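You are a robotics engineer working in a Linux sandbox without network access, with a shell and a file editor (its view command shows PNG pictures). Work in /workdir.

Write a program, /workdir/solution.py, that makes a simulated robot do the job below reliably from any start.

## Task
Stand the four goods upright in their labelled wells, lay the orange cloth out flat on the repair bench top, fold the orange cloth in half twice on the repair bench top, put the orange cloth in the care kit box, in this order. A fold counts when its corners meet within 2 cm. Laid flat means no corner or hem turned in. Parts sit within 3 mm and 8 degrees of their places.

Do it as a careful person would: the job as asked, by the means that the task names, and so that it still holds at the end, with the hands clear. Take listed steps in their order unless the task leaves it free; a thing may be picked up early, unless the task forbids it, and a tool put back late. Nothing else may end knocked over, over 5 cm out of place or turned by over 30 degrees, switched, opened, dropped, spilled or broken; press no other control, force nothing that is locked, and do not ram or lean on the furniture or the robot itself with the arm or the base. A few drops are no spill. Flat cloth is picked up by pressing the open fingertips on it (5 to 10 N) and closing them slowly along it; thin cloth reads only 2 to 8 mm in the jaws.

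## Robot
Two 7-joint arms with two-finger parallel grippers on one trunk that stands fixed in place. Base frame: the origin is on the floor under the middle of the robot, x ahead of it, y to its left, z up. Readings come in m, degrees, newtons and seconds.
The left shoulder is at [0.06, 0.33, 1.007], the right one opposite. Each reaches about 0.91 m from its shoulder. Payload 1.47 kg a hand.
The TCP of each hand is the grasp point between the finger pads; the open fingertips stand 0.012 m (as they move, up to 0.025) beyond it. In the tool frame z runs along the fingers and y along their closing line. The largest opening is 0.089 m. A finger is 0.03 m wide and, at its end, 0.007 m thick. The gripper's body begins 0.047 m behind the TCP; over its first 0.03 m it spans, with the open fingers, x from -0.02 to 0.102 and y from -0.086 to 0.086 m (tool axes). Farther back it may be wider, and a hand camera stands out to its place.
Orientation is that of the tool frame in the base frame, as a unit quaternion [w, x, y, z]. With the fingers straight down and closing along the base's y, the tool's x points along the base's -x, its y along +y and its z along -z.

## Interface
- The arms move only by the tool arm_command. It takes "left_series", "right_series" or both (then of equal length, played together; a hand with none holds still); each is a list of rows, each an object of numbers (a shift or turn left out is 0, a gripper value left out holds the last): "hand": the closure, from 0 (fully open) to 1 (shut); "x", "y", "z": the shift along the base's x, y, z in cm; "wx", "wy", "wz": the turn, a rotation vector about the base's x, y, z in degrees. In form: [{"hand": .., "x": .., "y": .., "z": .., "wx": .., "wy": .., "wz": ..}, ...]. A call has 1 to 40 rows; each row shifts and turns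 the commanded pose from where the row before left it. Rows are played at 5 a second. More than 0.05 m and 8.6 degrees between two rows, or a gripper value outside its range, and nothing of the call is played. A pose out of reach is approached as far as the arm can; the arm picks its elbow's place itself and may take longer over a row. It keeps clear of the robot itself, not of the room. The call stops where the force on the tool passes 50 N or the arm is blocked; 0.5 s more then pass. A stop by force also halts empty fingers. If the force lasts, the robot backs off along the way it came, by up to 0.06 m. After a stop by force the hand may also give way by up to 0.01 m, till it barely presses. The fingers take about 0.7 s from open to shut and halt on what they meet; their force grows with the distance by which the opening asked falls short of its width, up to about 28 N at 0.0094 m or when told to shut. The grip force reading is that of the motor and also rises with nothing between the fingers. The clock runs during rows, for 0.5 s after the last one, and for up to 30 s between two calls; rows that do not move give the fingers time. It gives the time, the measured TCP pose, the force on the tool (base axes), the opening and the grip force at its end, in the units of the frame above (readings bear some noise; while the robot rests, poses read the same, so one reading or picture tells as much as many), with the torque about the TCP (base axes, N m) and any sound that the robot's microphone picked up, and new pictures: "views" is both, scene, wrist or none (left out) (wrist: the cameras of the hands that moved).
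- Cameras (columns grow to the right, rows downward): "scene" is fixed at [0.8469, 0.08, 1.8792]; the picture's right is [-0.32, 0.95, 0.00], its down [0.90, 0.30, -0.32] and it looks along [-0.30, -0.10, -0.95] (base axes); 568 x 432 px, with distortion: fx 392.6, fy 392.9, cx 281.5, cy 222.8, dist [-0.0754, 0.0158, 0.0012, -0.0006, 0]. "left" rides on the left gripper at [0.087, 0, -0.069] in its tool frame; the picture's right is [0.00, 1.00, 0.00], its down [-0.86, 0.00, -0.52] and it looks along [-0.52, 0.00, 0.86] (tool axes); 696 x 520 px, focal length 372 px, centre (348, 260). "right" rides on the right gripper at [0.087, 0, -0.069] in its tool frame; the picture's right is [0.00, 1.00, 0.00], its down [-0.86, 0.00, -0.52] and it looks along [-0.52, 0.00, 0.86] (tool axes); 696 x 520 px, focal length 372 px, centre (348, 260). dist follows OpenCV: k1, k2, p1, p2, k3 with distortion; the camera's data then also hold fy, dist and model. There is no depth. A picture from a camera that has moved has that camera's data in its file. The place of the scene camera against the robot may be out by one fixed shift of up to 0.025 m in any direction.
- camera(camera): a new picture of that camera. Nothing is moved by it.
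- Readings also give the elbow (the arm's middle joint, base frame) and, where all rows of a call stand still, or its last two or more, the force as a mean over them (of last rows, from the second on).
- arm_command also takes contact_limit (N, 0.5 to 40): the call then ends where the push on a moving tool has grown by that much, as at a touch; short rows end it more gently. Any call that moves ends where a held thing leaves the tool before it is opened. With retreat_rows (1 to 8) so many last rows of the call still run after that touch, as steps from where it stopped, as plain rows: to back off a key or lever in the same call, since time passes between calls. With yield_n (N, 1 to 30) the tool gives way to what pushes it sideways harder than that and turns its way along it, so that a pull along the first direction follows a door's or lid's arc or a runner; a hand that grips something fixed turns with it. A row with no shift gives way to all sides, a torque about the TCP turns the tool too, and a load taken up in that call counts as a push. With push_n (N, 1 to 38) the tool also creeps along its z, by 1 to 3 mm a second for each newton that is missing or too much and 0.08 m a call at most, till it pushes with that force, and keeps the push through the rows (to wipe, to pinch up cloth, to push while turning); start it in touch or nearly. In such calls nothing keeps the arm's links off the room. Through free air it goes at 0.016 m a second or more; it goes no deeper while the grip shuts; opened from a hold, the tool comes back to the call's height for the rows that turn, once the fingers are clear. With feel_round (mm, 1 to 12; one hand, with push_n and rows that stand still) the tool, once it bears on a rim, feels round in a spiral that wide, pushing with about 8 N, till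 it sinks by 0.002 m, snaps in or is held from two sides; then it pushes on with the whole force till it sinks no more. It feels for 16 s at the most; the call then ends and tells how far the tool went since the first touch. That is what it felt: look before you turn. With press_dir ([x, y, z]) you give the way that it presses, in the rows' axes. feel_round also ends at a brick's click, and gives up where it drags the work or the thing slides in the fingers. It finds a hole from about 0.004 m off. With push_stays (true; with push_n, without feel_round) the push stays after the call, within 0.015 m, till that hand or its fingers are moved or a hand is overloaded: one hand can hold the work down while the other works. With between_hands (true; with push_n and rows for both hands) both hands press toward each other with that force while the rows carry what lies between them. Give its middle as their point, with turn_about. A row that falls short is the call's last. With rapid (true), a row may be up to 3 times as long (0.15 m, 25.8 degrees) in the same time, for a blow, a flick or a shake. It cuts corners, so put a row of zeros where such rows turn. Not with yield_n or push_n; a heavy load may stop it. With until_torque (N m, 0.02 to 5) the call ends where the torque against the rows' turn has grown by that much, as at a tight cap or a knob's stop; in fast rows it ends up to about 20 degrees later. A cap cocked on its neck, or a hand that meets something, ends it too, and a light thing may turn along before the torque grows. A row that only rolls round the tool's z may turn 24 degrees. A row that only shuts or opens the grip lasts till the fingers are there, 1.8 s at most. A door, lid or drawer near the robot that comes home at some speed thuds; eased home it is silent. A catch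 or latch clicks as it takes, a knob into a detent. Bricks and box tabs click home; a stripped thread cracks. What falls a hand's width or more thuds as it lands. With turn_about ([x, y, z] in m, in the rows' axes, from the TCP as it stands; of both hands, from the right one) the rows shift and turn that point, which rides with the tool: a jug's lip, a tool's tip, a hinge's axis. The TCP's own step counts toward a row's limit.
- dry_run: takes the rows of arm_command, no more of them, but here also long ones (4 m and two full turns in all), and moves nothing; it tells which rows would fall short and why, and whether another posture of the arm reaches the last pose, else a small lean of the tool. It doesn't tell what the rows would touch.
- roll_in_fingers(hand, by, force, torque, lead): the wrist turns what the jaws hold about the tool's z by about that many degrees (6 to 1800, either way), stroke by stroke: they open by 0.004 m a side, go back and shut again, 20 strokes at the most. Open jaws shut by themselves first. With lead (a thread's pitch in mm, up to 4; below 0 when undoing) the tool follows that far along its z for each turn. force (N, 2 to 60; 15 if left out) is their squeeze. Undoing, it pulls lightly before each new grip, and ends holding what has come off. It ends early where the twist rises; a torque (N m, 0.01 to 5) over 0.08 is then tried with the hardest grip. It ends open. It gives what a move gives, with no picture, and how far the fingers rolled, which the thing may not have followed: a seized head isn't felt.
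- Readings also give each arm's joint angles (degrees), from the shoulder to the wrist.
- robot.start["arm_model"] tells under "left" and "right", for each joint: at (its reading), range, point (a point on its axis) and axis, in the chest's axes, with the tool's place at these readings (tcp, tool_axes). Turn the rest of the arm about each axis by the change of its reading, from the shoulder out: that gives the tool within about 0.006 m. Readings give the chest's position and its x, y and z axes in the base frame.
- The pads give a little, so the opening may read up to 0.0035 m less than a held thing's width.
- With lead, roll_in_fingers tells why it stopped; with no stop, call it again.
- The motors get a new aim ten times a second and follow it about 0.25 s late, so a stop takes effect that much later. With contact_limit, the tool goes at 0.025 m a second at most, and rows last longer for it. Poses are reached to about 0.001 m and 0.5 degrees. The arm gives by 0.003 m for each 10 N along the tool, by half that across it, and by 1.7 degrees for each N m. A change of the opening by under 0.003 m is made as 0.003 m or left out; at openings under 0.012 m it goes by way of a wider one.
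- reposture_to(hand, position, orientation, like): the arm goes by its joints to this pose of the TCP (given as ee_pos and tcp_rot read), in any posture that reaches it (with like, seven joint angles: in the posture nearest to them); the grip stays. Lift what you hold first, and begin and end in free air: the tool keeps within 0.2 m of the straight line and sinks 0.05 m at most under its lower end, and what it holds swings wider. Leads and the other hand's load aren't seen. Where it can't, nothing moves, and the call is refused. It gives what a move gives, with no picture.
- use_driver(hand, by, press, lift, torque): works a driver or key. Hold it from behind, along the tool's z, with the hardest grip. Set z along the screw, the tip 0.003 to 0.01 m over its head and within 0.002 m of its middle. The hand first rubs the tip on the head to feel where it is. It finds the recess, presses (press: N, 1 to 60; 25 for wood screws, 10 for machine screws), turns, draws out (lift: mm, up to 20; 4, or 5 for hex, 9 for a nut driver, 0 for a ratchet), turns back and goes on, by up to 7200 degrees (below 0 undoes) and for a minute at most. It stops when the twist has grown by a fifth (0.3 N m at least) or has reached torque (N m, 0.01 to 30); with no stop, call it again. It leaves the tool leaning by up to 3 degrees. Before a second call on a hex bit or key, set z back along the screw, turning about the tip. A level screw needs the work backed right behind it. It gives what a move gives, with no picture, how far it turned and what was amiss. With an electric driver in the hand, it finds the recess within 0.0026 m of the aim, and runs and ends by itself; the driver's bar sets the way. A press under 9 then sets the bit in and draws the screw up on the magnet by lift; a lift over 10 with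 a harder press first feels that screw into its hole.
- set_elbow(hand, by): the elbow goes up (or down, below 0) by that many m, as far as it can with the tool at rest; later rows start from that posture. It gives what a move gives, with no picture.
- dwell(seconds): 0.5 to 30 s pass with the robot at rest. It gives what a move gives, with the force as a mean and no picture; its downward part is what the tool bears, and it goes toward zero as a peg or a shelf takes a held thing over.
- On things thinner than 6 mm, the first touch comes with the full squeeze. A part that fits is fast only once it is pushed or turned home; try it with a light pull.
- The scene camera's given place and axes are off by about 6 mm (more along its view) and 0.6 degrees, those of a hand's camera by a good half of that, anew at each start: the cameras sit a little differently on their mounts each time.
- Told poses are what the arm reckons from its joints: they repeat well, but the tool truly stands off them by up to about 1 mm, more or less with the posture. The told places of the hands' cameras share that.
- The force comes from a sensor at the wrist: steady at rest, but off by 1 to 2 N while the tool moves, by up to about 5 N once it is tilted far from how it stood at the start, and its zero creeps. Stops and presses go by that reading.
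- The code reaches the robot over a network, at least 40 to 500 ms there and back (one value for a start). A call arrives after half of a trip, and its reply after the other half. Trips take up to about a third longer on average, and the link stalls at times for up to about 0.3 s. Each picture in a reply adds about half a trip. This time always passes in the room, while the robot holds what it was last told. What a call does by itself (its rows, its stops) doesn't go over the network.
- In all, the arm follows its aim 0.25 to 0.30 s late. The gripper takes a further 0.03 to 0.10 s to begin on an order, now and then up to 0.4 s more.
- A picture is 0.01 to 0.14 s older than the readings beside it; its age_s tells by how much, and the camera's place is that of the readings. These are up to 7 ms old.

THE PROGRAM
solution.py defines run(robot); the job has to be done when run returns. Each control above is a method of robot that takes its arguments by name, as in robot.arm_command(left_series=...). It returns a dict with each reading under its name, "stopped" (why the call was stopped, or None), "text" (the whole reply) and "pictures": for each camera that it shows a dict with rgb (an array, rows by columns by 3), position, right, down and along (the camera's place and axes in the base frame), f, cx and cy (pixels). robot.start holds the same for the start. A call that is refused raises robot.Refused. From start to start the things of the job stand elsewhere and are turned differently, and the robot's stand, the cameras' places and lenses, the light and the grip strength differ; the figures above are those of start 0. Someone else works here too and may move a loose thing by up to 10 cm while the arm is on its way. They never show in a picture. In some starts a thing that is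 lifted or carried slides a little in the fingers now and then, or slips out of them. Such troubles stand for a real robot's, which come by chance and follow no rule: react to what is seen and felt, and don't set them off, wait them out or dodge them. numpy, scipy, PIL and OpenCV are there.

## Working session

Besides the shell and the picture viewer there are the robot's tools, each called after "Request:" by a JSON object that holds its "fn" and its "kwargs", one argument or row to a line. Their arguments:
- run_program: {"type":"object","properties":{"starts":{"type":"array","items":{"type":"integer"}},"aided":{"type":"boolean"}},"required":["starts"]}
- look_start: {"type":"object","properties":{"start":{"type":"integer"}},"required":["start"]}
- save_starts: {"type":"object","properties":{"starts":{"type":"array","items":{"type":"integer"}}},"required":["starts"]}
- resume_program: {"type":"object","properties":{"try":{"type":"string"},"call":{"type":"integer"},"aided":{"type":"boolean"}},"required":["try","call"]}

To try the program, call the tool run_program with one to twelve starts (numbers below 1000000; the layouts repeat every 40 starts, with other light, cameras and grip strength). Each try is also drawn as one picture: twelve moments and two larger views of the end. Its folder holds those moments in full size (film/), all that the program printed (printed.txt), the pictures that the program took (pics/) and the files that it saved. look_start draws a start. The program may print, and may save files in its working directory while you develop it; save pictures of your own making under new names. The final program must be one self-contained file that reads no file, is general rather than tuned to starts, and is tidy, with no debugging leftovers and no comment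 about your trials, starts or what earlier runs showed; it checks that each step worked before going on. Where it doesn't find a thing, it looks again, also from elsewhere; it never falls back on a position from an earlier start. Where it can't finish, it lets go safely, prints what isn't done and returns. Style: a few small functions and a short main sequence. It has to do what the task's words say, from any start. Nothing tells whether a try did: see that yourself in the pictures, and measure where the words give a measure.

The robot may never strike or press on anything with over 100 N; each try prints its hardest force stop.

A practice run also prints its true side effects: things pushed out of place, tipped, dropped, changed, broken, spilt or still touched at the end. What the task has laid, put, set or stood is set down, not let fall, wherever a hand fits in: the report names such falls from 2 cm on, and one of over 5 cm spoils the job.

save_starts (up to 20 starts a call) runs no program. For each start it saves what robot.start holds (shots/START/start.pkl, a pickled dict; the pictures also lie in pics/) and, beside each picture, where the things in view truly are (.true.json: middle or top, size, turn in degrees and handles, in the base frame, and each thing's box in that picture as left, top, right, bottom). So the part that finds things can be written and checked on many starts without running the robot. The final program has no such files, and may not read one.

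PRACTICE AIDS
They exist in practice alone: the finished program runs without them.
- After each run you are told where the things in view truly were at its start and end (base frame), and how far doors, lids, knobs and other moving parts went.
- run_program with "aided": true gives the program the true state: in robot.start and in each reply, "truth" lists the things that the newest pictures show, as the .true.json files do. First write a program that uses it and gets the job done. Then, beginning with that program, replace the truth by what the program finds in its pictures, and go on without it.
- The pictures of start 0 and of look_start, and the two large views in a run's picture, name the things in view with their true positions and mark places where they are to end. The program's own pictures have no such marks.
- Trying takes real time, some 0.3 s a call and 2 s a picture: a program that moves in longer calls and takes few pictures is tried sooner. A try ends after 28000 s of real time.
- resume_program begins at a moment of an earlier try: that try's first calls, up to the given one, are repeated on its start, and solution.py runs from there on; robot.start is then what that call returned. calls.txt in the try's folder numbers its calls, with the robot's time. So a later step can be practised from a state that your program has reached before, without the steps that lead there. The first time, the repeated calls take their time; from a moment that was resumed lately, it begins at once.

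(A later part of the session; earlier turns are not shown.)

```bash
cd /workdir && cat src/main.py && cat dev/t6.py dev/t7.py dev/dbg.py
```

```text
# ---------------------------------------------------------------- the job

def let_go_safely(rig):
    """Lowers whatever the hands hold till it rests on something, opens them and takes them clear."""
    holding = [h for h in HANDS if rig.holds(h)]
    with suppress(Trouble, rig.robot.Refused):
        if np.linalg.norm(apart := rig.tip('left') - rig.tip('right')) < 0.2:
            rig.move({h: [(rig.pose(h)[0] + 0.03 * SIGN[h] * unit(apart * (1, 1, 0)), rig.pose(h)[1])] for h in HANDS}, slack=np.inf)
        if holding:
            rig.move({h: [rig.reaching(h, above(rig.tip(h), 0.02), *yaw_and_lean(rig.pose(h)[1]))] for h in holding}, contact_limit=3)
    for hand in HANDS:
        with suppress(Trouble, rig.robot.Refused):
            if rig.closure[hand] == 1 or rig.tip(hand)[2] < BENCH_Z + 0.12:
                release(rig, hand, 0.014 if rig.opening(hand) > 0.006 else 0.05)
    with suppress(Trouble, rig.robot.Refused):
        rig.park(*HANDS)


def persist(step, tries, rig, *arguments):
    """Runs a step, and again with the hands freed if it goes wrong; tells whether it worked."""
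    for _ in range(tries):
        try:
            step(rig, *arguments)
            return True
        except (Trouble, rig.robot.Refused) as trouble:
            log('TROUBLE', step.__name__, trouble)  #D
            reason = trouble
            let_go_safely(rig)
    print(f"Not done: {step.__name__.replace('_', ' ')} ({reason})")
    return False


def run(robot):
    robot = Counted(robot)  #D
    rig, bench = Rig(robot), Bench()
    for hand in HANDS:
        rig.untwist(hand)
    done = (persist(check_cameras, 2, rig, bench) and persist(stand_goods, 6, rig, bench)
            and persist(move_stand_aside, 3, rig, bench) and persist(fold_and_pack_cloth, P['tries'], rig, bench))
    if bench.stand_home is not None:
        persist(put_stand_back, 3, rig, bench)
    let_go_safely(rig)
    print('The goods and the folded cloth are in the box.' if done else 'Not done: the cloth is not packed.')
_run = run
def run(robot):
    P.update(moves=11, tries=1)
    try:
        _run(robot)
    except Exception as e:
        import traceback; log(traceback.format_exc()[-900:])
def fumble(rig,hand,good):
    if good.name in _DROP and hand=='left':
        _DROP.discard(good.name); b=_BENCH[0]
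        s,tilt=[(in_box(b.box,(0.035,0.03)),[20,0,0]),(in_box(b.box,(-0.09,-0.07)),[0,20,0]),((0.83,b.box[1]-0.18),[20,4,0])][START//4%3]
        carry(rig,hand,rig.reaching(hand,above(s,0.085),*yaw_and_lean(turn(tilt)@rig.pose(hand)[1])),b.obstacles(good))
        rig.grip([hand],OPEN,3); good.pose=None
        raise Trouble('practice drop')
_run = run; _Bench=Bench
def Bench():
    _BENCH[0]=_Bench(); return _BENCH[0]
def run(robot):
    _DROP.add(['spray','tube','brush','squeegee'][START%4])
    P.update(moves=20, tries=3, stop=False, limit=1250)
    try:
        _run(robot)
    except Exception as e:
        import traceback; log(traceback.format_exc()[-900:])
import time as _time, json as _json
_T0=_time.time(); _N=[0]; _RIG=[None]
def _fmt(a):
    if isinstance(a,(np.ndarray,list,tuple)):
        try: return str(np.round(np.array(a,float),4).tolist())
        except Exception: return str(a)
    if isinstance(a,(float,np.floating)): return '%.4f'%a
    return str(a)
def log(*a):
    t=_RIG[0].last.get('time_s',0) if _RIG[0] else 0
    with open('log.txt','a') as f: f.write('[c%d t%.0f r%.0f] '%(_N[0],t,_time.time()-_T0)+' '.join(_fmt(x) for x in a)+'\n')
def truth(rig,name):
    for t in rig.last.get('truth') or []:
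        if name in t['name']: return t
    return {}
def trace(rig,series,options):
    r=rig.last; _RIG[0]=rig
    with open('trace.txt','a') as f:
        f.write('c%d t%.1f n%d %s '%(_N[0],r['time_s'],max(map(len,series.values())),options)+' '.join('%s %s o%s F%s q%s'%(h[0],r[h+'_ee_pos'],r[h+'_opening'],r[h+'_ft_force'],[int(v) for v in r[h+'_joint angles']]) for h in series)+' '+str(truth(rig,'cloth').get('own_corners',''))+'\n')
    if r['stopped'] and 'as was asked' not in r['stopped']: log('STOP',r['stopped'][:100])
    for k in r:
        if 'reach' in k or 'sound' in k or 'short' in k or 'heard' in k: log('NOTE',k,r[k])
class Counted:
    def __init__(s,r):
        s._r=r; s.start=dict(r.start); s.Refused=r.Refused; note_truth(r.start)
        if 'arm_model' not in s.start:
            import pickle; s.start['arm_model']=pickle.load(open('/workdir/shots/0/start.pkl','rb'))['arm_model']
    def __getattr__(s,k):
        f=getattr(s._r,k)
        def g(**kw):
            _N[0]+=1
            r=f(**kw); note_truth(r)
            if r.get('time_s',0)>P.get('limit',1e9): raise KeyError('time cap')
            return r
        return g
def snap(tag,plan,marks=(),lines=(),rig=None,outline=None):
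    o=np.ascontiguousarray(plan.rgb.copy())
    px=lambda q:tuple(int(round(v)) for v in ((np.array(q[:2])-plan.low)/plan.step)[::-1])
    for l in lines: cv2.polylines(o,[np.array([px(q) for q in l])],False,(255,255,255),1)
    for q in marks: cv2.drawMarker(o,px(q),(0,255,0),cv2.MARKER_CROSS,10,1)
    if rig is not None:
        c=truth(rig,'cloth')
        for k,q in enumerate(c.get('own_corners',[])):
            cv2.circle(o,px(q),3,(0,255,255),1);cv2.putText(o,str(k),px(q),0,0.5,(0,255,255))
        if c: log(tag,'true',mm(c['own_corners']),'open',c['lies_open'],'top',c['top_z'])
        _pickle.dump(dict(outline=outline,truth=c,low=plan.low,rgb=cv2.imencode('.png',plan.rgb)[1]),open('o_%03d.pkl'%_N[0],'wb'))
    if o.shape[1]>600: o=o[10:450,130:570]
    cv2.imwrite('o_%03d_%s.png'%(_N[0],tag),o[...,::-1])
import pickle as _pickle
_TR={}
def note_truth(r):
    for t in r.get('truth') or []:
        if 'centre' in t: _TR[t['name']]=dict(t,call=_N[0])
def tr(name):
    return next((t for n,t in _TR.items() if name in n),None)
def keep(rig,hand,pics):
    if _TR: _pickle.dump(dict(pics=pics,truth=dict(_TR),hand=hand),open('look_%03d.pkl'%_N[0],'wb'))
def log_good(rig,good,tag,pose=None):
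    pose=pose or good.pose; t=tr(good.name); s='%s %s %.2f'%(tag,good.name,getattr(good,'score',0))
    mm=lambda v:str([round(float(1000*x),1) for x in v])
    if pose is not None:
        mid=pose[0]+pose[1][:,2]*good.length/2
        s+=' tilt %d'%np.degrees(np.arccos(min(1,pose[1][2,2])))
        s+=(' err '+mm(mid-t['centre'])) if t else ' at '+mm(mid)
        if t and not good.round: s+=' yawerr %.1f'%wrap(bearing(pose[1][:,1])-t['yaw'],180)
    if t:
        s+=' true %s tilt %d%s'%(t['centre'],t['tilt'],'' if t['call']==_N[0] else ' OLD')
        b=tr('care kit')
        if b and tag in('over well','touch','felt','released'):
            d=np.array(t['centre'])-above(in_box(np.r_[b['centre'][:2],b['yaw']+90],good.well),FLOOR+good.length/2)
            if abs(d[:2]).max()<0.03: s+=' WELL '+mm(d)
    if 'sees' not in tag: s+=' o %.4f %.4f F %s'%(rig.opening('left'),rig.opening('right'),rig.force('left'))
    log(s)
_DROP=set()
def fumble(rig,hand,good):
    # practice only: puts the good down tipped over, to exercise the recovery
    if good.name in _DROP and hand=='left':
        _DROP.discard(good.name)
        b=_BENCH[0]; sp=free_spots(rig,b,good); s=sp[int(rig.last['time_s']*10)%len(sp)]
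        if int(rig.last['time_s']*10)%3==0: s=in_box(b.box,(-0.035,0))
        carry(rig,hand,rig.reaching(hand,above(s,0.1),*yaw_and_lean(turn([15,-10,0])@rig.pose(hand)[1])),b.obstacles(good))
        rig.grip([hand],OPEN,3); good.pose=None
        raise Trouble('practice drop')
_BENCH=[None]
def mm(a):
    a=np.array(a,float).reshape(-1,3)-[0,0,BENCH_Z]
    return ' '.join('%d,%d,%d'%tuple(np.round(1000*p)) for p in a)
def log_cloth(rig,tag,hands):
    c=truth(rig,'cloth')
    if c: log(tag,mm(c['own_corners']),'| tips',mm([rig.tip(h) for h in hands]),'o',*[rig.opening(h) for h in hands])
P=dict(moves=10,stop=True,over=[0.0,-0.008],tries=1)
import os
START=int(os.getcwd().split('start')[-1].split('_')[0]) if 'start' in os.getcwd() else 0
```

```bash
cd /workdir && cat src/cloth.py | head -300
```

```text
# ---------------------------------------------------------------- the stand

def look_for_stand(rig, bench):
    """The (x, y, yaw) of the empty stand's small middle holder; the yaw points to the board's right or far end."""
    for dy in (-0.53, -0.65, -0.4):
        plan = Plan(rig.view('right', (0.62, bench.box[1] + dy), 0.3, 0, 28), (FRONT + 0.01, -0.75), (BACK - 0.02, 0.2), 0.006, 0.002)
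        mask = cv2.morphologyEx(cv2.morphologyEx(colour_mask(plan.rgb, 'wood'), cv2.MORPH_OPEN, disc(3)), cv2.MORPH_CLOSE, disc(7))
        for outline in outlines(mask)[:3]:
            corners = cv2.boxPoints(cv2.minAreaRect(np.float32(plan.place(outline))))
            short, long = sorted(np.diff(corners[:3], axis=0), key=np.linalg.norm)
            log('stand', corners.mean(0), np.linalg.norm([short, long], axis=1), bearing(long), (tr('stand') or {}).get('centre'))  #D
            if np.allclose(np.linalg.norm([short, long], axis=1), (0.09, 0.25), atol=0.015):
                yaw = wrap(bearing(long) + 50, 180) - 50
                return np.r_[corners.mean(0) + 0.018 * heading(yaw), yaw]
    raise Trouble('the stand is not in view')


def move_stand(rig, start, end):
    def pose(place, height):
        return fingertip_pose(rig, 'right', place[:2], height, place[2]) or rig.reaching('right', above(place, height), place[2])
    rig.move({'right': [pose(start, 0.04)]}, opening=0.06)
    rig.move({'right': [pose(start, 0.009)]}, contact_limit=5)
    rig.grip(['right'], 0, 2)
    log('stand grip', rig.opening('right'), rig.tip('right'))  #D
    if not 0.01 < rig.opening('right') < 0.045:
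        raise Trouble('the fingers missed the stand')
    rig.move({'right': [pose(start, 0.014), pose(end, 0.014)]}, step=0.015)
    rig.move({'right': [pose(end, 0.008)]}, contact_limit=4)
    release(rig, 'right', 0.03)


def move_stand_aside(rig, bench):
    """Turns the stand end-on within the length of bench that it took up, to make room for the cloth."""
    place = look_for_stand(rig, bench)
    if bench.stand_home is None or abs(place[2] - bench.stand_home[2]) < 5:
        bench.stand_home = place
    aside = bench.stand_home[1] - 0.06
    move_stand(rig, place, (0.66, aside, 0))
    low, high = aside + 0.045 + 0.22, bench.box[1] - BOX[1] - 0.22
    bench.lane = np.clip(0, low, high) if low < high else (low + high) / 2


def put_stand_back(rig, bench):
    move_stand(rig, look_for_stand(rig, bench), bench.stand_home)
    if not np.allclose(look_for_stand(rig, bench), bench.stand_home, 0, (0.02, 0.02, 10)):
        raise Trouble('the stand is not in its place')


# ---------------------------------------------------------------- seeing the cloth

SIDE = 0.29         # side of the square cloth
INSET = 0.021       # from a side of the cloth to the middle of a pad that grips its corner
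OVERHANG = (0.023, 0.024, 0.028)    # how far it juts over the bench's edge to be gripped flat, by its number of folds


def look_down(rig, bench, y):
    """A map of the bench round this y, set right by where that camera first saw the front edge."""
    hand = 'left' if y > 0 else 'right'
    plan = Plan(rig.view(hand, (0.62, y), 0.35, 0, 28), (FRONT - 0.075, y - 0.35), (0.93, y + 0.35), 0.002)
    shade = np.log1p(cv2.GaussianBlur(np.float32(plan.rgb[..., 0]), (0, 0), 1))[62:80, 200:500]
    plan.low[0] -= bench.edge_errors.setdefault(hand, plan.step * (np.percentile(shade[4:] - shade[:-4], 65, 1).argmax() - 7))
    log('edge', hand, bench.edge_errors[hand])  #D
    return plan


def look_at_cloth(rig, bench):
    """The cloth's outline on the bench as seen from straight above: anticlockwise, a point a mm."""
    spots = [bench.lane, bench.box[1], bench.lane - 0.25]
    for count, y in enumerate(spots):
        plan = look_down(rig, bench, y)
        mask = cv2.morphologyEx(colour_mask(plan.rgb, 'orange'), cv2.MORPH_CLOSE, disc(15))
        found = [o for o in outlines(cv2.morphologyEx(mask, cv2.MORPH_OPEN, disc(3))) if plan.place(o.mean(0))[0] < BACK]
        if found and area(found[0]) > 3000:
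            outline = resampled(plan.place(found[0]))
            if abs(outline[:, 1] - y).max() < 0.2 or abs(outline[:, 1].mean() - y) < 0.04 or count > 3:
                snap('cloth', plan, [c.point for c in corners_of(outline) if c.score > 0.01], [], rig, outline)  #D
                bench.plan = plan
                return outline
            spots.insert(count + 1, outline[:, 1].mean())
    raise Trouble('the cloth is not in view')


def resampled(outline):
    if cv2.contourArea(outline.astype(np.float32), True) < 0:
        outline = outline[::-1]
    outline = np.mean([np.roll(outline, k, 0) for k in (-1, 0, 1)], 0)
    closed = np.r_[outline, outline[:1]]
    length = np.r_[0, np.cumsum(np.linalg.norm(np.diff(closed, axis=0), axis=1))]
    return np.stack([np.interp(np.arange(0, length[-1], 0.001), length, c) for c in closed.T], 1)


def straight_run(outline, start, way):
    """The end of the straight stretch of the outline that begins at index `start`."""
    points = outline[(start + way * np.arange(min(340, len(outline) // 2))) % len(outline)] - outline[start]
    for n in range(12, len(points), 2):
        along = unit(points[n])
        if np.abs(points[:n] @ [-along[1], along[0]]).max() > 0.003 + 0.00003 * n:
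            break
    return outline[start] + points[n - 4]


class Corner:
    """A sharp point of the outline, with the straight edges that leave it anticlockwise and clockwise."""

    def __init__(self, outline, index):
        self.point = outline[index]
        self.ends = [straight_run(outline, index, way) for way in (1, -1)]
        self.lengths = [np.linalg.norm(end - self.point) for end in self.ends]
        self.edges = [unit(outline[(index + way * int(np.clip(1000 * n, 15, 50))) % len(outline)]
                           - outline[(index + way * 4) % len(outline)]) for way, n in zip((1, -1), self.lengths)]
        self.angle = (bearing(self.edges[1]) - bearing(self.edges[0])) % 360
        self.inward = heading(bearing(self.edges[0]) + self.angle / 2)
        self.score = (min(min(self.lengths), 0.1) + 0.3 * min(max(self.lengths), 0.1)) * np.exp(-((self.angle - 88) / 25) ** 2)


def bends(outline, span):
    """By how many degrees the outline turns at each point, judged over so many mm on either side."""
    ahead, behind = np.roll(outline, -span, 0) - outline, outline - np.roll(outline, span, 0)
    return wrap(np.degrees(np.arctan2(ahead[:, 1], ahead[:, 0]) - np.arctan2(behind[:, 1], behind[:, 0])))


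def corners_of(outline):
    bend = bends(outline, 10)
    peak = np.max([np.roll(bend, k) for k in range(-12, 13)], 0)
    return [Corner(outline, i) for i in np.flatnonzero((bend >= peak) & ((bend > min(30, bend.max() - 1)) | (bends(outline, 25) > 45)))]


def tips_of(outline):
    """The indices of the four tips of a roughly oblong outline, anticlockwise from the near left one."""
    box = cv2.boxPoints(cv2.minAreaRect(np.float32(outline)))
    ways = [unit(unit(box[k] - box[k - 1]) + unit(box[k] - box[k - 3])) for k in range(4)]
    return [np.argmax(outline @ way) for way in sorted(ways, key=lambda w: (bearing(w) - 90) % 360)]


def quadrilateral(outline):
    """Where the lines of the four sides meet, in the order of the tips."""
    tips, lines = tips_of(outline), []
    for start, end in zip(tips, np.roll(tips, -1)):
        length = (end - start) % len(outline)
        side = np.roll(outline, -start, 0)[length // 10:length - length // 10 + 2]
        dx, dy, x, y = cv2.fitLine(np.float32(1000 * side), cv2.DIST_HUBER, 0, 0.01, 0.001).ravel()
        lines.append(np.cross((x / 1000, y / 1000, 1), (dx, dy, 0)))
    corners = np.cross(np.roll(lines, 1, 0), lines)
    return corners[:, :2] / (corners[:, 2:] + 1e-6)


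def sides(quad):
    return np.linalg.norm(np.roll(quad, -1, 0) - quad, axis=1)


def missing_tips(outline):
    """How far the outline stays behind each corner of its quadrilateral."""
    return np.array([((corner - outline) @ unit(corner - outline.mean(0))).min() for corner in quadrilateral(outline)])


def bluntness(outline):
    """For each tip, from 0 if it is whole and square to 1 or more if it curls."""
    return (90 - bends(outline, 15)[tips_of(outline)] + 2000 * missing_tips(outline)) / 50


def has_shape(outline, folds):
    """Whether the outline is that of the flat cloth folded so often, with all its tips."""
    quad, size = quadrilateral(outline), SIDE * np.array([[1, 1], [0.5, 1], [0.5, 0.5]][folds])
    excess = np.sort((sides(quad)[:2] + sides(quad)[2:]) / 2) - size
    skewed = np.r_[sides(quad)[:2] - sides(quad)[2:], np.ptp(np.linalg.norm(quad[:2] - quad[2:], axis=1))]
    log('shape', folds, area(outline) / size.prod(), np.round(1000 * excess), np.round(1000 * skewed), np.round(1000 * missing_tips(outline)))  #D
    return abs(excess - 0.004).max() < 0.01 and abs(skewed).max() < 0.022 and missing_tips(outline).max() < 0.018


def falls_short(plan, outline):
    """Whether the edge of the top layer shows across the far half of the folded cloth."""
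    corners = np.sort(np.int32((quadrilateral(outline) - plan.low) / plan.step), 0)
    shade = cv2.GaussianBlur(np.log1p(np.float32(plan.rgb[..., 1])), (0, 0), 1.3)
    shade = shade[corners[2, 0] - 75:corners[2, 0] - 17, corners[1, 1] + 15:corners[2, 1] - 15]
    log('short', (np.abs(shade[2:] - shade[:-2]).max(0) > 0.05).mean())  #D
    return (np.abs(shade[2:] - shade[:-2]).max(0) > 0.05).mean() > 0.5


# ---------------------------------------------------------------- fingertips on the cloth

def fingertip_pose(rig, hand, spot, height, yaw):
    """Both fingertips at one height over `spot`: if the reach demands a lean, it is about their closing line."""
    way = heading(yaw) * np.sign(heading(yaw) @ heading(rig.azimuth(hand, spot)))
    for lean in range(33):
        axes = attitude(yaw, lean * way)
        position = above(spot, height + 0.014 * np.sin(np.radians(lean))) - TIP * axes[:, 2]
        if rig.stretch(hand, position, axes) < 0.97:
            return position, axes
    return None


def aim(rig, bench, hand, middle, outward, travel, opening):
    """(pose, direction) for jaws in line with `outward`, or as near it as the reach and the room allow, that will travel so far."""
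    ahead = rig.azimuth(hand, middle)
    for askew, liked in product((0, 15, -15, 30, -30, 45, -45), (75 * SIGN[hand], -60 * SIGN[hand])):
        way = heading(bearing(outward) + askew)
        yaw = ahead + liked + wrap(bearing(way) + 90 - ahead - liked, 180)
        ends = sorted([middle, middle + travel * outward], key=lambda p: np.linalg.norm(p - rig.shoulder[hand][:2]))
        if pose := fingertip_pose(rig, hand, ends[1], 0.002, yaw):
            poses = [(pose[0] + np.r_[spot - ends[1], 0], pose[1]) for spot in (middle, *ends)]
            if all(clearance(p, opening, bench.obstacles()) > 0.01 for p in poses):
                return poses[0], way
    return None


def aim_pinch(rig, bench, hand, point, inward):
    return aim(rig, bench, hand, point + 0.019 * inward, -inward, -0.04, 0.054)


def touch_down(rig, poses, opening):
    poses = {h: lifted(pose, fingertip(opening) - TIP) for h, pose in poses.items()}
    rig.move({h: [rig.raised(h, pose, 0.06), lifted(pose, 0.02)] for h, pose in poses.items()}, opening=opening)
    rig.move({h: [pose] for h, pose in poses.items()}, contact_limit=8)


def work_jaws(rig, ways, widths, **options):
    """Takes the jaws through these widths such that only the finger toward each hand's way moves."""
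    series = {}
    for hand, way in ways.items():
        _, across, along = rig.pose(hand)[1].T
        rows = series[hand] = [{} for _ in range(len(widths) + 2)]
        for k, (was, width) in enumerate(zip(widths, widths[1:])):
            shift = (width - was) / 2 * across * np.sign(across[:2] @ way) - (fingertip(width) - fingertip(was)) * along
            rows[k + 2].update(zip('xyz', map(float, 100 * shift)))
            rows[k + 3].update(hand=closure(width), wz=0.3 * (-1) ** k)
    rig.command(series, **options)


def rise(rig, hands, height=0.06):
    rig.move({h: [rig.raised(h, rig.pose(h), height)] for h in hands}, step=0.03)


def let_go(rig, hands):
    rig.grip(hands, 0.04)
    rise(rig, hands, 0.1)


def pinch(rig, aims):
    """Presses the open fingertips on the cloth and sweeps the outer one in; a hand that misses tries farther in."""
    if not all(aims.values()):
        raise Trouble('the cloth is out of reach')
    rig.park(*(h for h in HANDS if h not in aims))
    for deeper in (0, 0.012):
        touch_down(rig, {h: (position - np.r_[deeper * way, 0], axes) for h, ((position, axes), way) in aims.items()}, 0.054)
        work_jaws(rig, {h: way for h, (_, way) in aims.items()}, np.r_[np.linspace(0.054, 0.012, 5), 0], push_n=7)
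        log_cloth(rig, 'pinched', aims)  #D
        aims = {h: aims[h] for h in aims if not 0.001 < rig.opening(h) < 0.02}
        if not aims:
            return
        let_go(rig, list(aims))
    raise Trouble('the fingers do not catch the cloth')


def slide(rig, start, end, twist, span=0):
    """Moves and turns the whole cloth under the open fingertips of one hand, or under both hands `span` apart."""
    parts = np.linspace(0, 1, int(np.clip(max(np.linalg.norm(end - start) / 0.012, abs(twist) / 4), 3, 36)))
    poses, series = {}, {}
    for hand in HANDS if span else ['left' if start[1] + end[1] > 0 else 'right']:
        track = np.array([start + part * (end - start) + SIGN[hand] * span / 2 * heading(90 + (part - 0.5) * twist) for part in parts])
        far = max(track, key=lambda spot: np.linalg.norm(spot - rig.shoulder[hand][:2]))
        if span:
            pose = rig.reaching(hand, above(far, 0.004), 80 * SIGN[hand] - twist / 2, (0, -10 * SIGN[hand]))
        elif not (pose := fingertip_pose(rig, hand, far, 0.003, rig.azimuth(hand, start) - twist + np.clip(twist, -130, 130))):
            raise Trouble('the cloth is out of reach')
        poses[hand] = pose[0] + np.r_[track[0] - far, 0], pose[1]
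        steps = np.diff(np.c_[100 * track, np.outer(twist * parts, -pose[1][:, 2] if span else UP)], axis=0)
        series[hand] = [{}] * 3 + [dict(zip(('x', 'y', 'wx', 'wy', 'wz'), map(float, step))) for step in steps] + [{}]
    rig.park(*(h for h in HANDS if h not in poses))
    touch_down(rig, poses, 0.03 if span else 0.065)
    rig.command(series, push_n=5)
    rise(rig, poses)


def turn_round(rig, bench, outline, y, span=0):
    """Turns the cloth's left side toward the robot."""
    quad = quadrilateral(outline)
    if span: log('MOVE', 'quarter')  #D
    slide(rig, quad.mean(0), np.array([FRONT + 0.03 + sides(quad)[0] / 2, y]), wrap(90 - bearing(quad[3] - quad[0])), span)
    return look_at_cloth(rig, bench)


# ---------------------------------------------------------------- holding the cloth by an edge

def draw_to_edge(rig, side, overhang, y):
    """Slides the cloth till the side with these ends (left, right) juts over the bench's edge."""
    ahead, width = bearing(side[0] - side[1]) - 90, np.linalg.norm(side[0] - side[1])
    slide(rig, np.mean(side, 0) + 0.075 * heading(ahead), np.array([FRONT - overhang + 0.075, y]), -wrap(ahead),
          np.clip(width - 0.11, 0.14, 0.18) * (width > 0.19))


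def edgewise(rig, hand, tip, forward, inward):
    """The pose with the pads parallel to the bench's edge, the fingers leaning forward and toward the other hand."""
    axes = turn([0, -forward, 0]) @ attitude(90 * SIGN[hand], (0, -inward * SIGN[hand]))
    return rig.reaching(hand, tip, *yaw_and_lean(axes))


def grip_overhang(rig, places):
    """Each hand brings its lower finger up under the jutting cloth at its y, shuts the upper one and lifts; tells whether all hold it.

    The strong inward lean on the way there and back takes the wrist round its straight position."""
```

```bash
cd /workdir && cat src/cloth.py | tail -n +301
```

```text
    def poses(opening, *way):
        paths = {h: [edgewise(rig, h, above((FRONT + x, y), z), *leans) for x, z, *leans in way] for h, y in places.items()}
        return {h: [(p + SIGN[h] * opening / 2 * a[:, 1] + (TIP - fingertip(opening)) * a[:, 2], a) for p, a in path]
                for h, path in paths.items()}
    rig.park(*HANDS)
    rig.move(poses(0.08, (0, 0.11, 5, 42), (-0.047, 0.05, 35, 38), (-0.047, -0.03, 35, 24)), opening=0.08)
    rig.move(poses(0.08, (-0.0105, -0.03, 35, 24), (-0.006, 0.007, 35, 24)), step=0.015)
    log('scooped', *[rig.force(h) for h in places])  #D
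    work_jaws(rig, dict.fromkeys(places, heading(0)), np.r_[np.linspace(0.08, 0.012, 5), 0])
    log_cloth(rig, 'flat', places); log('q', [rig.force(h)[2] for h in places], [rig.last[h + '_joint angles'] for h in places])  #D
    if min(map(rig.opening, places)) < 0.001:
        log('TROUBLE missed')  #D
        rig.grip(places, 0.03)
        rig.move(poses(0.03, (-0.045, 0.03, 35, 38), (0, 0.11, 5, 42)), step=0.02)
        return False
    rig.move(poses(0, (0, 0.03, 32, 35), (0.015, 0.045, 10, 35)), step=0.02)
    return True


def lay_edge(rig, ends, inward):
    """Lets go of the upright edge and wipes it down forward with the near fingers; tells whether both hands still held it."""
    log_cloth(rig, 'landed', HANDS); log('q', [rig.last[h + '_joint angles'] for h in HANDS])  #D
    held = all(map(rig.holds, HANDS))
    rig.grip(HANDS, 0.02)
    rig.move({h: [edgewise(rig, h, above(end + (x, 0), z), -10, inward) for x, z in ((0.01, 0.017), (0.04, 0.017), (0.05, 0.1))]
              for h, end in zip(HANDS, ends)}, step=0.012)
    return held


# ---------------------------------------------------------------- laying the cloth flat

DRAPE = ((-0.05, 0.31), (-0.05, 0.21), (0.05, 0.07), (0.26, 0.035), (0.285, 0.018))    # (x from the bench's edge, height)


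def is_free(bench, point):
    return FRONT + 0.005 < point[0] < BACK - 0.02 and -0.2 < point[1] - bench.lane and point[1] < bench.box[1] - BOX[1] - 0.03


class Pair:
    """Two sharp points of the outline, scored by how much they look like the ends of one hem."""

    def __init__(self, outline, left, right):
        self.corners, self.points = (left, right), np.array([left.point, right.point])
        self.gap, self.skew = np.linalg.norm(left.point - right.point), wrap(bearing(left.point - right.point) - 90)
        depth, across = ((outline - right.point) @ turn(UP * self.skew)[:2, :2]).T
        self.is_near = depth.mean() > 0
        rim = [(depth * np.sign(depth.mean()))[abs(across - part * self.gap) < 0.005].min(initial=1) for part in np.linspace(0.1, 0.9, 9)]
        crooked = max(np.abs(rim).max(), min(depth.max(), -depth.min()))
        self.is_hem = (self.is_near and crooked < 0.022 and 0.68 < self.gap / SIDE < 1.08 and max(left.score, right.score) > 0.05
                       and area(outline) > 0.42 * SIDE ** 2)
        self.hem = self.points + np.outer((rim[-1], rim[0]), heading(self.skew))
        self.score = (left.score + right.score + (0.3 + 6 * max(left.score, right.score) / (1 + (crooked / 0.025) ** 2)) * min(self.gap, 0.28)
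                      - 0.5 * crooked - 4 * area(outline) * (self.gap > 1.12 * SIDE) - abs(self.skew) * area(outline) / 100)

    def aims(self, rig, bench):
        aims = {h: is_free(bench, c.point) and aim_pinch(rig, bench, h, c.point, c.inward) for h, c in zip(HANDS, self.corners)}
        if abs(self.skew) > 40 or not all(aims.values()):
            return None
        left, right = (position[:2] - 0.027 * way + np.outer((0, 0.03, 0.06), axes[:2, 0]) for (position, axes), way in aims.values())
        return aims if np.linalg.norm(left[:, None] - right, axis=2).min() > 0.125 else None


def pairs_of(outline, expected=None):
    """The pairs to lift the cloth by, best first: those that it lies beyond, but not the one that it was last laid down by."""
    pairs = [Pair(outline, a, b) for a, b in product(corners_of(outline), repeat=2) if np.linalg.norm(a.point - b.point) > 0.15]
    if area(outline) < 0.33 * SIDE ** 2:
        pairs = [p for p in pairs if abs(p.skew) < 90]
    else:
        pairs = [p for p in pairs if p.is_near and p.points[:, 0].min() < FRONT + 0.25 and (abs(p.skew) < 50 or area(outline) < 0.85 * SIDE ** 2)]
    return sorted(pairs, key=lambda p: (expected is not None and 5 * np.linalg.norm(p.points - expected, axis=1).clip(0.03).sum()) - p.score)


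def pull_taut(rig, stage, gap):
    """Lifts the cloth and parts the hands till it begins to pull; returns their distance."""
    slack = np.inf
    while True:
        rig.move(stage(gap, (0.125, 0.31)), step=0.03)
        if not all(map(rig.holds, HANDS)):
            raise Trouble('the cloth slipped out')
        pull = (rig.force('right')[1] - rig.force('left')[1]) / 2
        slack = min(slack + 0.1, pull)
        if pull - slack > 0.7 or gap > 1.3 * SIDE:
            log('taut', gap, pull - slack, rig.opening('left'), rig.opening('right'))  #D
            return gap - min(0.012, (pull - slack) / 300)
        gap += 0.012 if abs(gap - 0.84 * SIDE) < 0.04 else 0.02


def spread(rig, bench, pair):
    """Pinches up two points, pulls them apart and draws the cloth onto the bench over its edge, which opens what is tucked under."""
    def stage(gap, *way):
        return {h: [rig.reaching(h, above((FRONT + x, bench.lane - 0.02 + SIGN[h] * gap / 2), z), yaws[h], (0, -(5 + 25 * z) * SIGN[h]))
                    for x, z in way] for h in HANDS}
    pinch(rig, pair.aims(rig, bench))
    yaws = {h: rig.yaw(h) - pair.skew - wrap(bearing(c.inward) - pair.skew - 180 * (not pair.is_near)) for h, c in zip(HANDS, pair.corners)}
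    yaws = {h: SIGN[h] * np.clip(SIGN[h] * yaw + 45, -20, 125) for h, yaw in yaws.items()}
    gap = np.clip(0.9 * np.linalg.norm(rig.tip('left') - rig.tip('right')), 0.09, 0.78 * SIDE)
    rig.move({h: [rig.raised(h, rig.pose(h), 0.05), rig.reaching(h, above(rig.tip(h), 0.13), yaws[h], (0, -8 * SIGN[h]))] for h in HANDS}, step=0.03)
    rig.move(stage(pull_taut(rig, stage, gap), *DRAPE), step=0.025)
    let_go(rig, HANDS)


def turn_over(rig, bench, hem):
    """Takes a hem by its ends without creasing it and draws the cloth off the bench and on again."""
    def stage(gap, *way):
        return {h: [edgewise(rig, h, above((FRONT + x, y + SIGN[h] * gap / 2), z), -35 * x, 5 + 600 * z * max(0, 0.23 - gap))
                    for x, z in way] for h in HANDS}
    y, gap = bench.lane - 0.03, np.linalg.norm(hem[0] - hem[1]) - 2 * INSET
    draw_to_edge(rig, hem, OVERHANG[0] + 0.004, y)
    if not grip_overhang(rig, {h: y + SIGN[h] * gap / 2 for h in HANDS}):
        raise Trouble('the fingers missed the edge of the cloth')
    if gap + 2 * INSET < 0.98 * SIDE:
        gap = pull_taut(rig, stage, gap - 0.015)
    rig.move(stage(gap, (0.05, 0.29), *DRAPE), step=0.025)
    lay_edge(rig, np.array([(FRONT + DRAPE[-1][0], y + SIGN[h] * gap / 2) for h in HANDS]), 5)


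def trail(rig, bench, hand):
    """Lays what one hand holds along the middle of the free part of the bench."""
    rig.grip([OTHER[hand]], OPEN)
    rise(rig, [hand], 0.3)
    rig.park(OTHER[hand])
    way = [((0.62, bench.lane - 0.15 * SIGN[hand]), 0.38), ((0.62, bench.lane + 0.15 * SIGN[hand]), 0.02)]
    rig.move({hand: [rig.reaching(hand, above(xy, height), 70 * SIGN[hand]) for xy, height in way]}, step=0.03)
    let_go(rig, [hand])


def drag_out(rig, bench, outline):
    """Lets the cloth hang from near its outermost point, which parts its layers, and lays it down anew."""
    middle = outline.mean(0)
    corners = sorted((c for c in corners_of(outline) if is_free(bench, c.point)), key=lambda c: -np.linalg.norm(c.point - middle))
    for point, inward in [(c.point + 0.03 * c.inward, c.inward) for c in corners] + [(middle, heading(90))]:
        hand = 'left' if point[1] > 0 else 'right'
        if aimed := aim_pinch(rig, bench, hand, point, inward):
            break
    pinch(rig, {hand: aimed})
    trail(rig, bench, hand)


def attempt(move, rig, bench, subject):
    """Returns the move if it went through; else a hand that still holds the cloth lays it down."""
    log('MOVE', move.__name__)  #D
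    try:
        move(rig, bench, subject)
        return move
    except Trouble:
        import sys; log('TROUBLE', sys.exc_info()[1])  #D
        if holding := [h for h in HANDS if rig.holds(h)]:
            trail(rig, bench, holding[0])
    return None


def open_out(rig, bench, outline):
    """Turns the best pair toward the robot and lifts the cloth by it; returns the move that came of it."""
    pairs, start = pairs_of(outline), outline.mean(0)
    if pairs and is_free(bench, start) and (abs(pairs[0].skew) > 20 if pairs[0].is_hem else not pairs[0].aims(rig, bench)):
        turned = (np.r_[pairs[0].points, outline] - start) @ turn(UP * pairs[0].skew)[:2, :2]
        end = (0.65, bench.lane) - (turned.max(0) + turned.min(0)) / 2
        slide(rig, start, end, -pairs[0].skew)
        outline = look_at_cloth(rig, bench)
        pairs = pairs_of(outline, end + turned[:2])
    for pair in pairs:
        if pair.is_hem and abs(pair.skew) < 25:
            return attempt(turn_over, rig, bench, pair.hem)
        if pair.aims(rig, bench):
            return attempt(spread, rig, bench, pair)
    return None if pairs and is_free(bench, start) else attempt(drag_out, rig, bench, outline)


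def is_open(bench, outline):
    """Whether the cloth lies in one layer but for narrow flaps, with a whole side toward the robot."""
    quad = quadrilateral(outline)
    return (area(outline) > max(0.85 * SIDE ** 2, 0.92 * area(quad)) and missing_tips(outline)[:2].max() < 0.026
            and sides(quad)[0] > 0.85 * SIDE and is_free(bench, quad.mean(0) + (0, 0.1)))


def near_hem(outline):
    """The ends of the near side, less what is turned in at its tips."""
    left, right = quadrilateral(outline)[:2]
    return np.array([left, right]) + np.outer(np.clip(missing_tips(outline)[:2] - 0.009, 0, 0.02) * (1, -1), unit(right - left))


def lay_flat(rig, bench, outline):
    """Opens the cloth out and turns it over by its hems till it is square and no tip curls, whichever face it will show in the fold.

    A flap along a side is first turned to the front or back, where that opens it."""
    move, sizes, turns = None, [0, 0], 0
    for _ in range(P['moves']):
        sizes.append(area(outline) / SIDE ** 2)
        if move is turn_over and is_open(bench, outline) and np.diff(sides(quadrilateral(outline)))[::2].sum() > 0.02:
            outline = turn_round(rig, bench, outline, bench.lane - 0.01, 0.18)
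        if is_open(bench, outline):
            move = attempt(turn_over, rig, bench, near_hem(outline))
        elif sizes[-1] < sizes[-3] + 0.04:
            move, sizes = attempt(drag_out, rig, bench, outline), [0, 0]
        else:
            move = open_out(rig, bench, outline)
        turns = {turn_over: turns + 1, None: turns}.get(move, 0)
        other_face, outline = bluntness(outline)[2:], look_at_cloth(rig, bench)
        log('blunt', turns, other_face, bluntness(outline))  #D
        if move is turn_over and turns > 1 and has_shape(outline, 0) and max(*other_face - 0.2, *bluntness(outline)) < 0.85 + 0.1 * turns:
            bench.folds = 0
            return outline
    raise Trouble('the cloth does not come flat')


# ---------------------------------------------------------------- folding and packing the cloth

ARCH = ((0.4, 0.09), (0.6, 0.09), (0.92, 0.04), (1, 0.018))     # (part of the way, height) of a fold


def take_side(rig, bench, outline, y):
    """Slides the cloth till its near side juts over the edge and grips it there; returns its corners.

    What droops is reckoned from the far side, less a little for a tip that curls."""
    quad, overhang = quadrilateral(outline), OVERHANG[bench.folds]
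    lengths = (SIDE, SIDE, 0.51 * SIDE)[bench.folds] - np.clip(0.6 * missing_tips(outline)[:2] - 0.003, 0, 0.005)
    for slack in (0.006, 0.007, 0.01, 0.01):
        draw_to_edge(rig, quad[:2], overhang, y)
        outline = look_at_cloth(rig, bench)
        quad = quadrilateral(outline)
        quad[:, 0] = outline[tips_of(outline), 0][[3, 2, 2, 3]] - (*lengths, 0, 0)
        places = {h: corner[1] - INSET * SIGN[h] for h, corner in zip(HANDS, quad)} if bench.folds < 2 else {'left': quad[:2, 1].mean()}
        log('there', quad)  #D
        if abs(quad[:2, 0] - FRONT + overhang).max() < slack:
            if grip_overhang(rig, places):
                return quad
            overhang += 0.003
    raise Trouble('the edge of the cloth cannot be gripped')


def fold(rig, bench, outline):
    """Both hands take a short side by its ends and lay it on the other one."""
    y, inward = min(0, bench.lane - 0.04 + 0.06 * bench.folds), (5, 22)[bench.folds]
    if np.diff(sides(quadrilateral(outline)))[1] > 0.1:
        outline = turn_round(rig, bench, outline, y)
    quad = take_side(rig, bench, outline, y)
    starts = np.array([rig.tip(h)[:2] for h in HANDS])
    sideways = np.average(quad[:1:-1, 1] - quad[:2, 1], weights=(1, 1 - bench.folds))
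    ends = np.c_[quad[:1:-1, 0] + quad[:2, 0] - FRONT - 0.003, starts[:, 1] + sideways]
    folds, bench.folds = bench.folds + 1, None
    rig.move({h: [edgewise(rig, h, above(start + part * (end - start), z), 10 - 20 * part, 35 + part * (inward - 35)) for part, z in ARCH]
              for h, start, end in zip(HANDS, starts, ends)}, step=0.02)
    held = lay_edge(rig, ends, inward)
    outline = look_at_cloth(rig, bench)
    if held and has_shape(outline, folds) and not falls_short(bench.plan, outline):
        bench.folds = folds
    return outline


def pack(rig, bench, outline):
    """The left hand grips all four hems over the bench's edge and draws the cloth into the box over its side wall."""
    look_for_box(rig, bench)
    quad = take_side(rig, bench, turn_round(rig, bench, outline, bench.box[1] - 0.24), bench.box[1] - 0.24)
    middle, ready, yaw = quad.mean(0), in_box(bench.box, (-0.038, -0.22)), bench.box[2] - 90
    way = [(middle + part * (ready - middle) - (middle[0] - FRONT) * heading(part * yaw), 0.04, part) for part in (0.25, 0.5, 0.75, 1)]
    way += [(in_box(bench.box, (-0.038, y)), z, 1) for y, z in ((-0.13, 0.07), (-0.04, 0.06), (0.042, 0.028))]
    rig.move({'left': [rig.reaching('left', above(xy, z), 90 + part * (yaw - 14), 38 * heading(yaw - 20 * part)) for xy, z, part in way]},
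             step=0.014)
    log_cloth(rig, 'at', ['left']); log('q', rig.last['left_joint angles'])  #D
    rig.grip(['left'], 0.02)
    rig.shift('left', -0.07 * rig.pose('left')[1][:, 2], step=0.015, slack=0.05)
    rise(rig, ['left'], 0.15)
    return look_at_cloth(rig, bench)


def is_packed(bench, outline):
    local = (outline - bench.box[:2]) @ turn(UP * bench.box[2])[:2, :2]
    return np.abs(local - (-0.035, 0)).max() < 0.112


def fold_and_pack_cloth(rig, bench):
    """Goes on from what is seen after each step; a cloth that has lost its shape is laid flat again."""
    rig.rest = {h: rig.reaching(h, above((0.6, bench.lane + 0.33 * SIGN[h]), 0.3), 0) for h in HANDS}
    bench.clutter = np.zeros((0, 3))
    outline = look_at_cloth(rig, bench)
    for _ in range(12):
        in_shape = bench.folds is not None and has_shape(outline, bench.folds)
        if in_shape and bench.folds == 2 and is_packed(bench, outline):
            return
        if not in_shape or not is_free(bench, outline.mean(0)):
            if P['stop'] and _: return  #D
            bench.folds = None
        if bench.folds is not None: log('MOVE', ['fold', 'fold', 'pack'][bench.folds])  #D
        outline = {None: lay_flat, 0: fold, 1: fold, 2: pack}[bench.folds](rig, bench, outline)
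    raise Trouble('the cloth does not come right')
```

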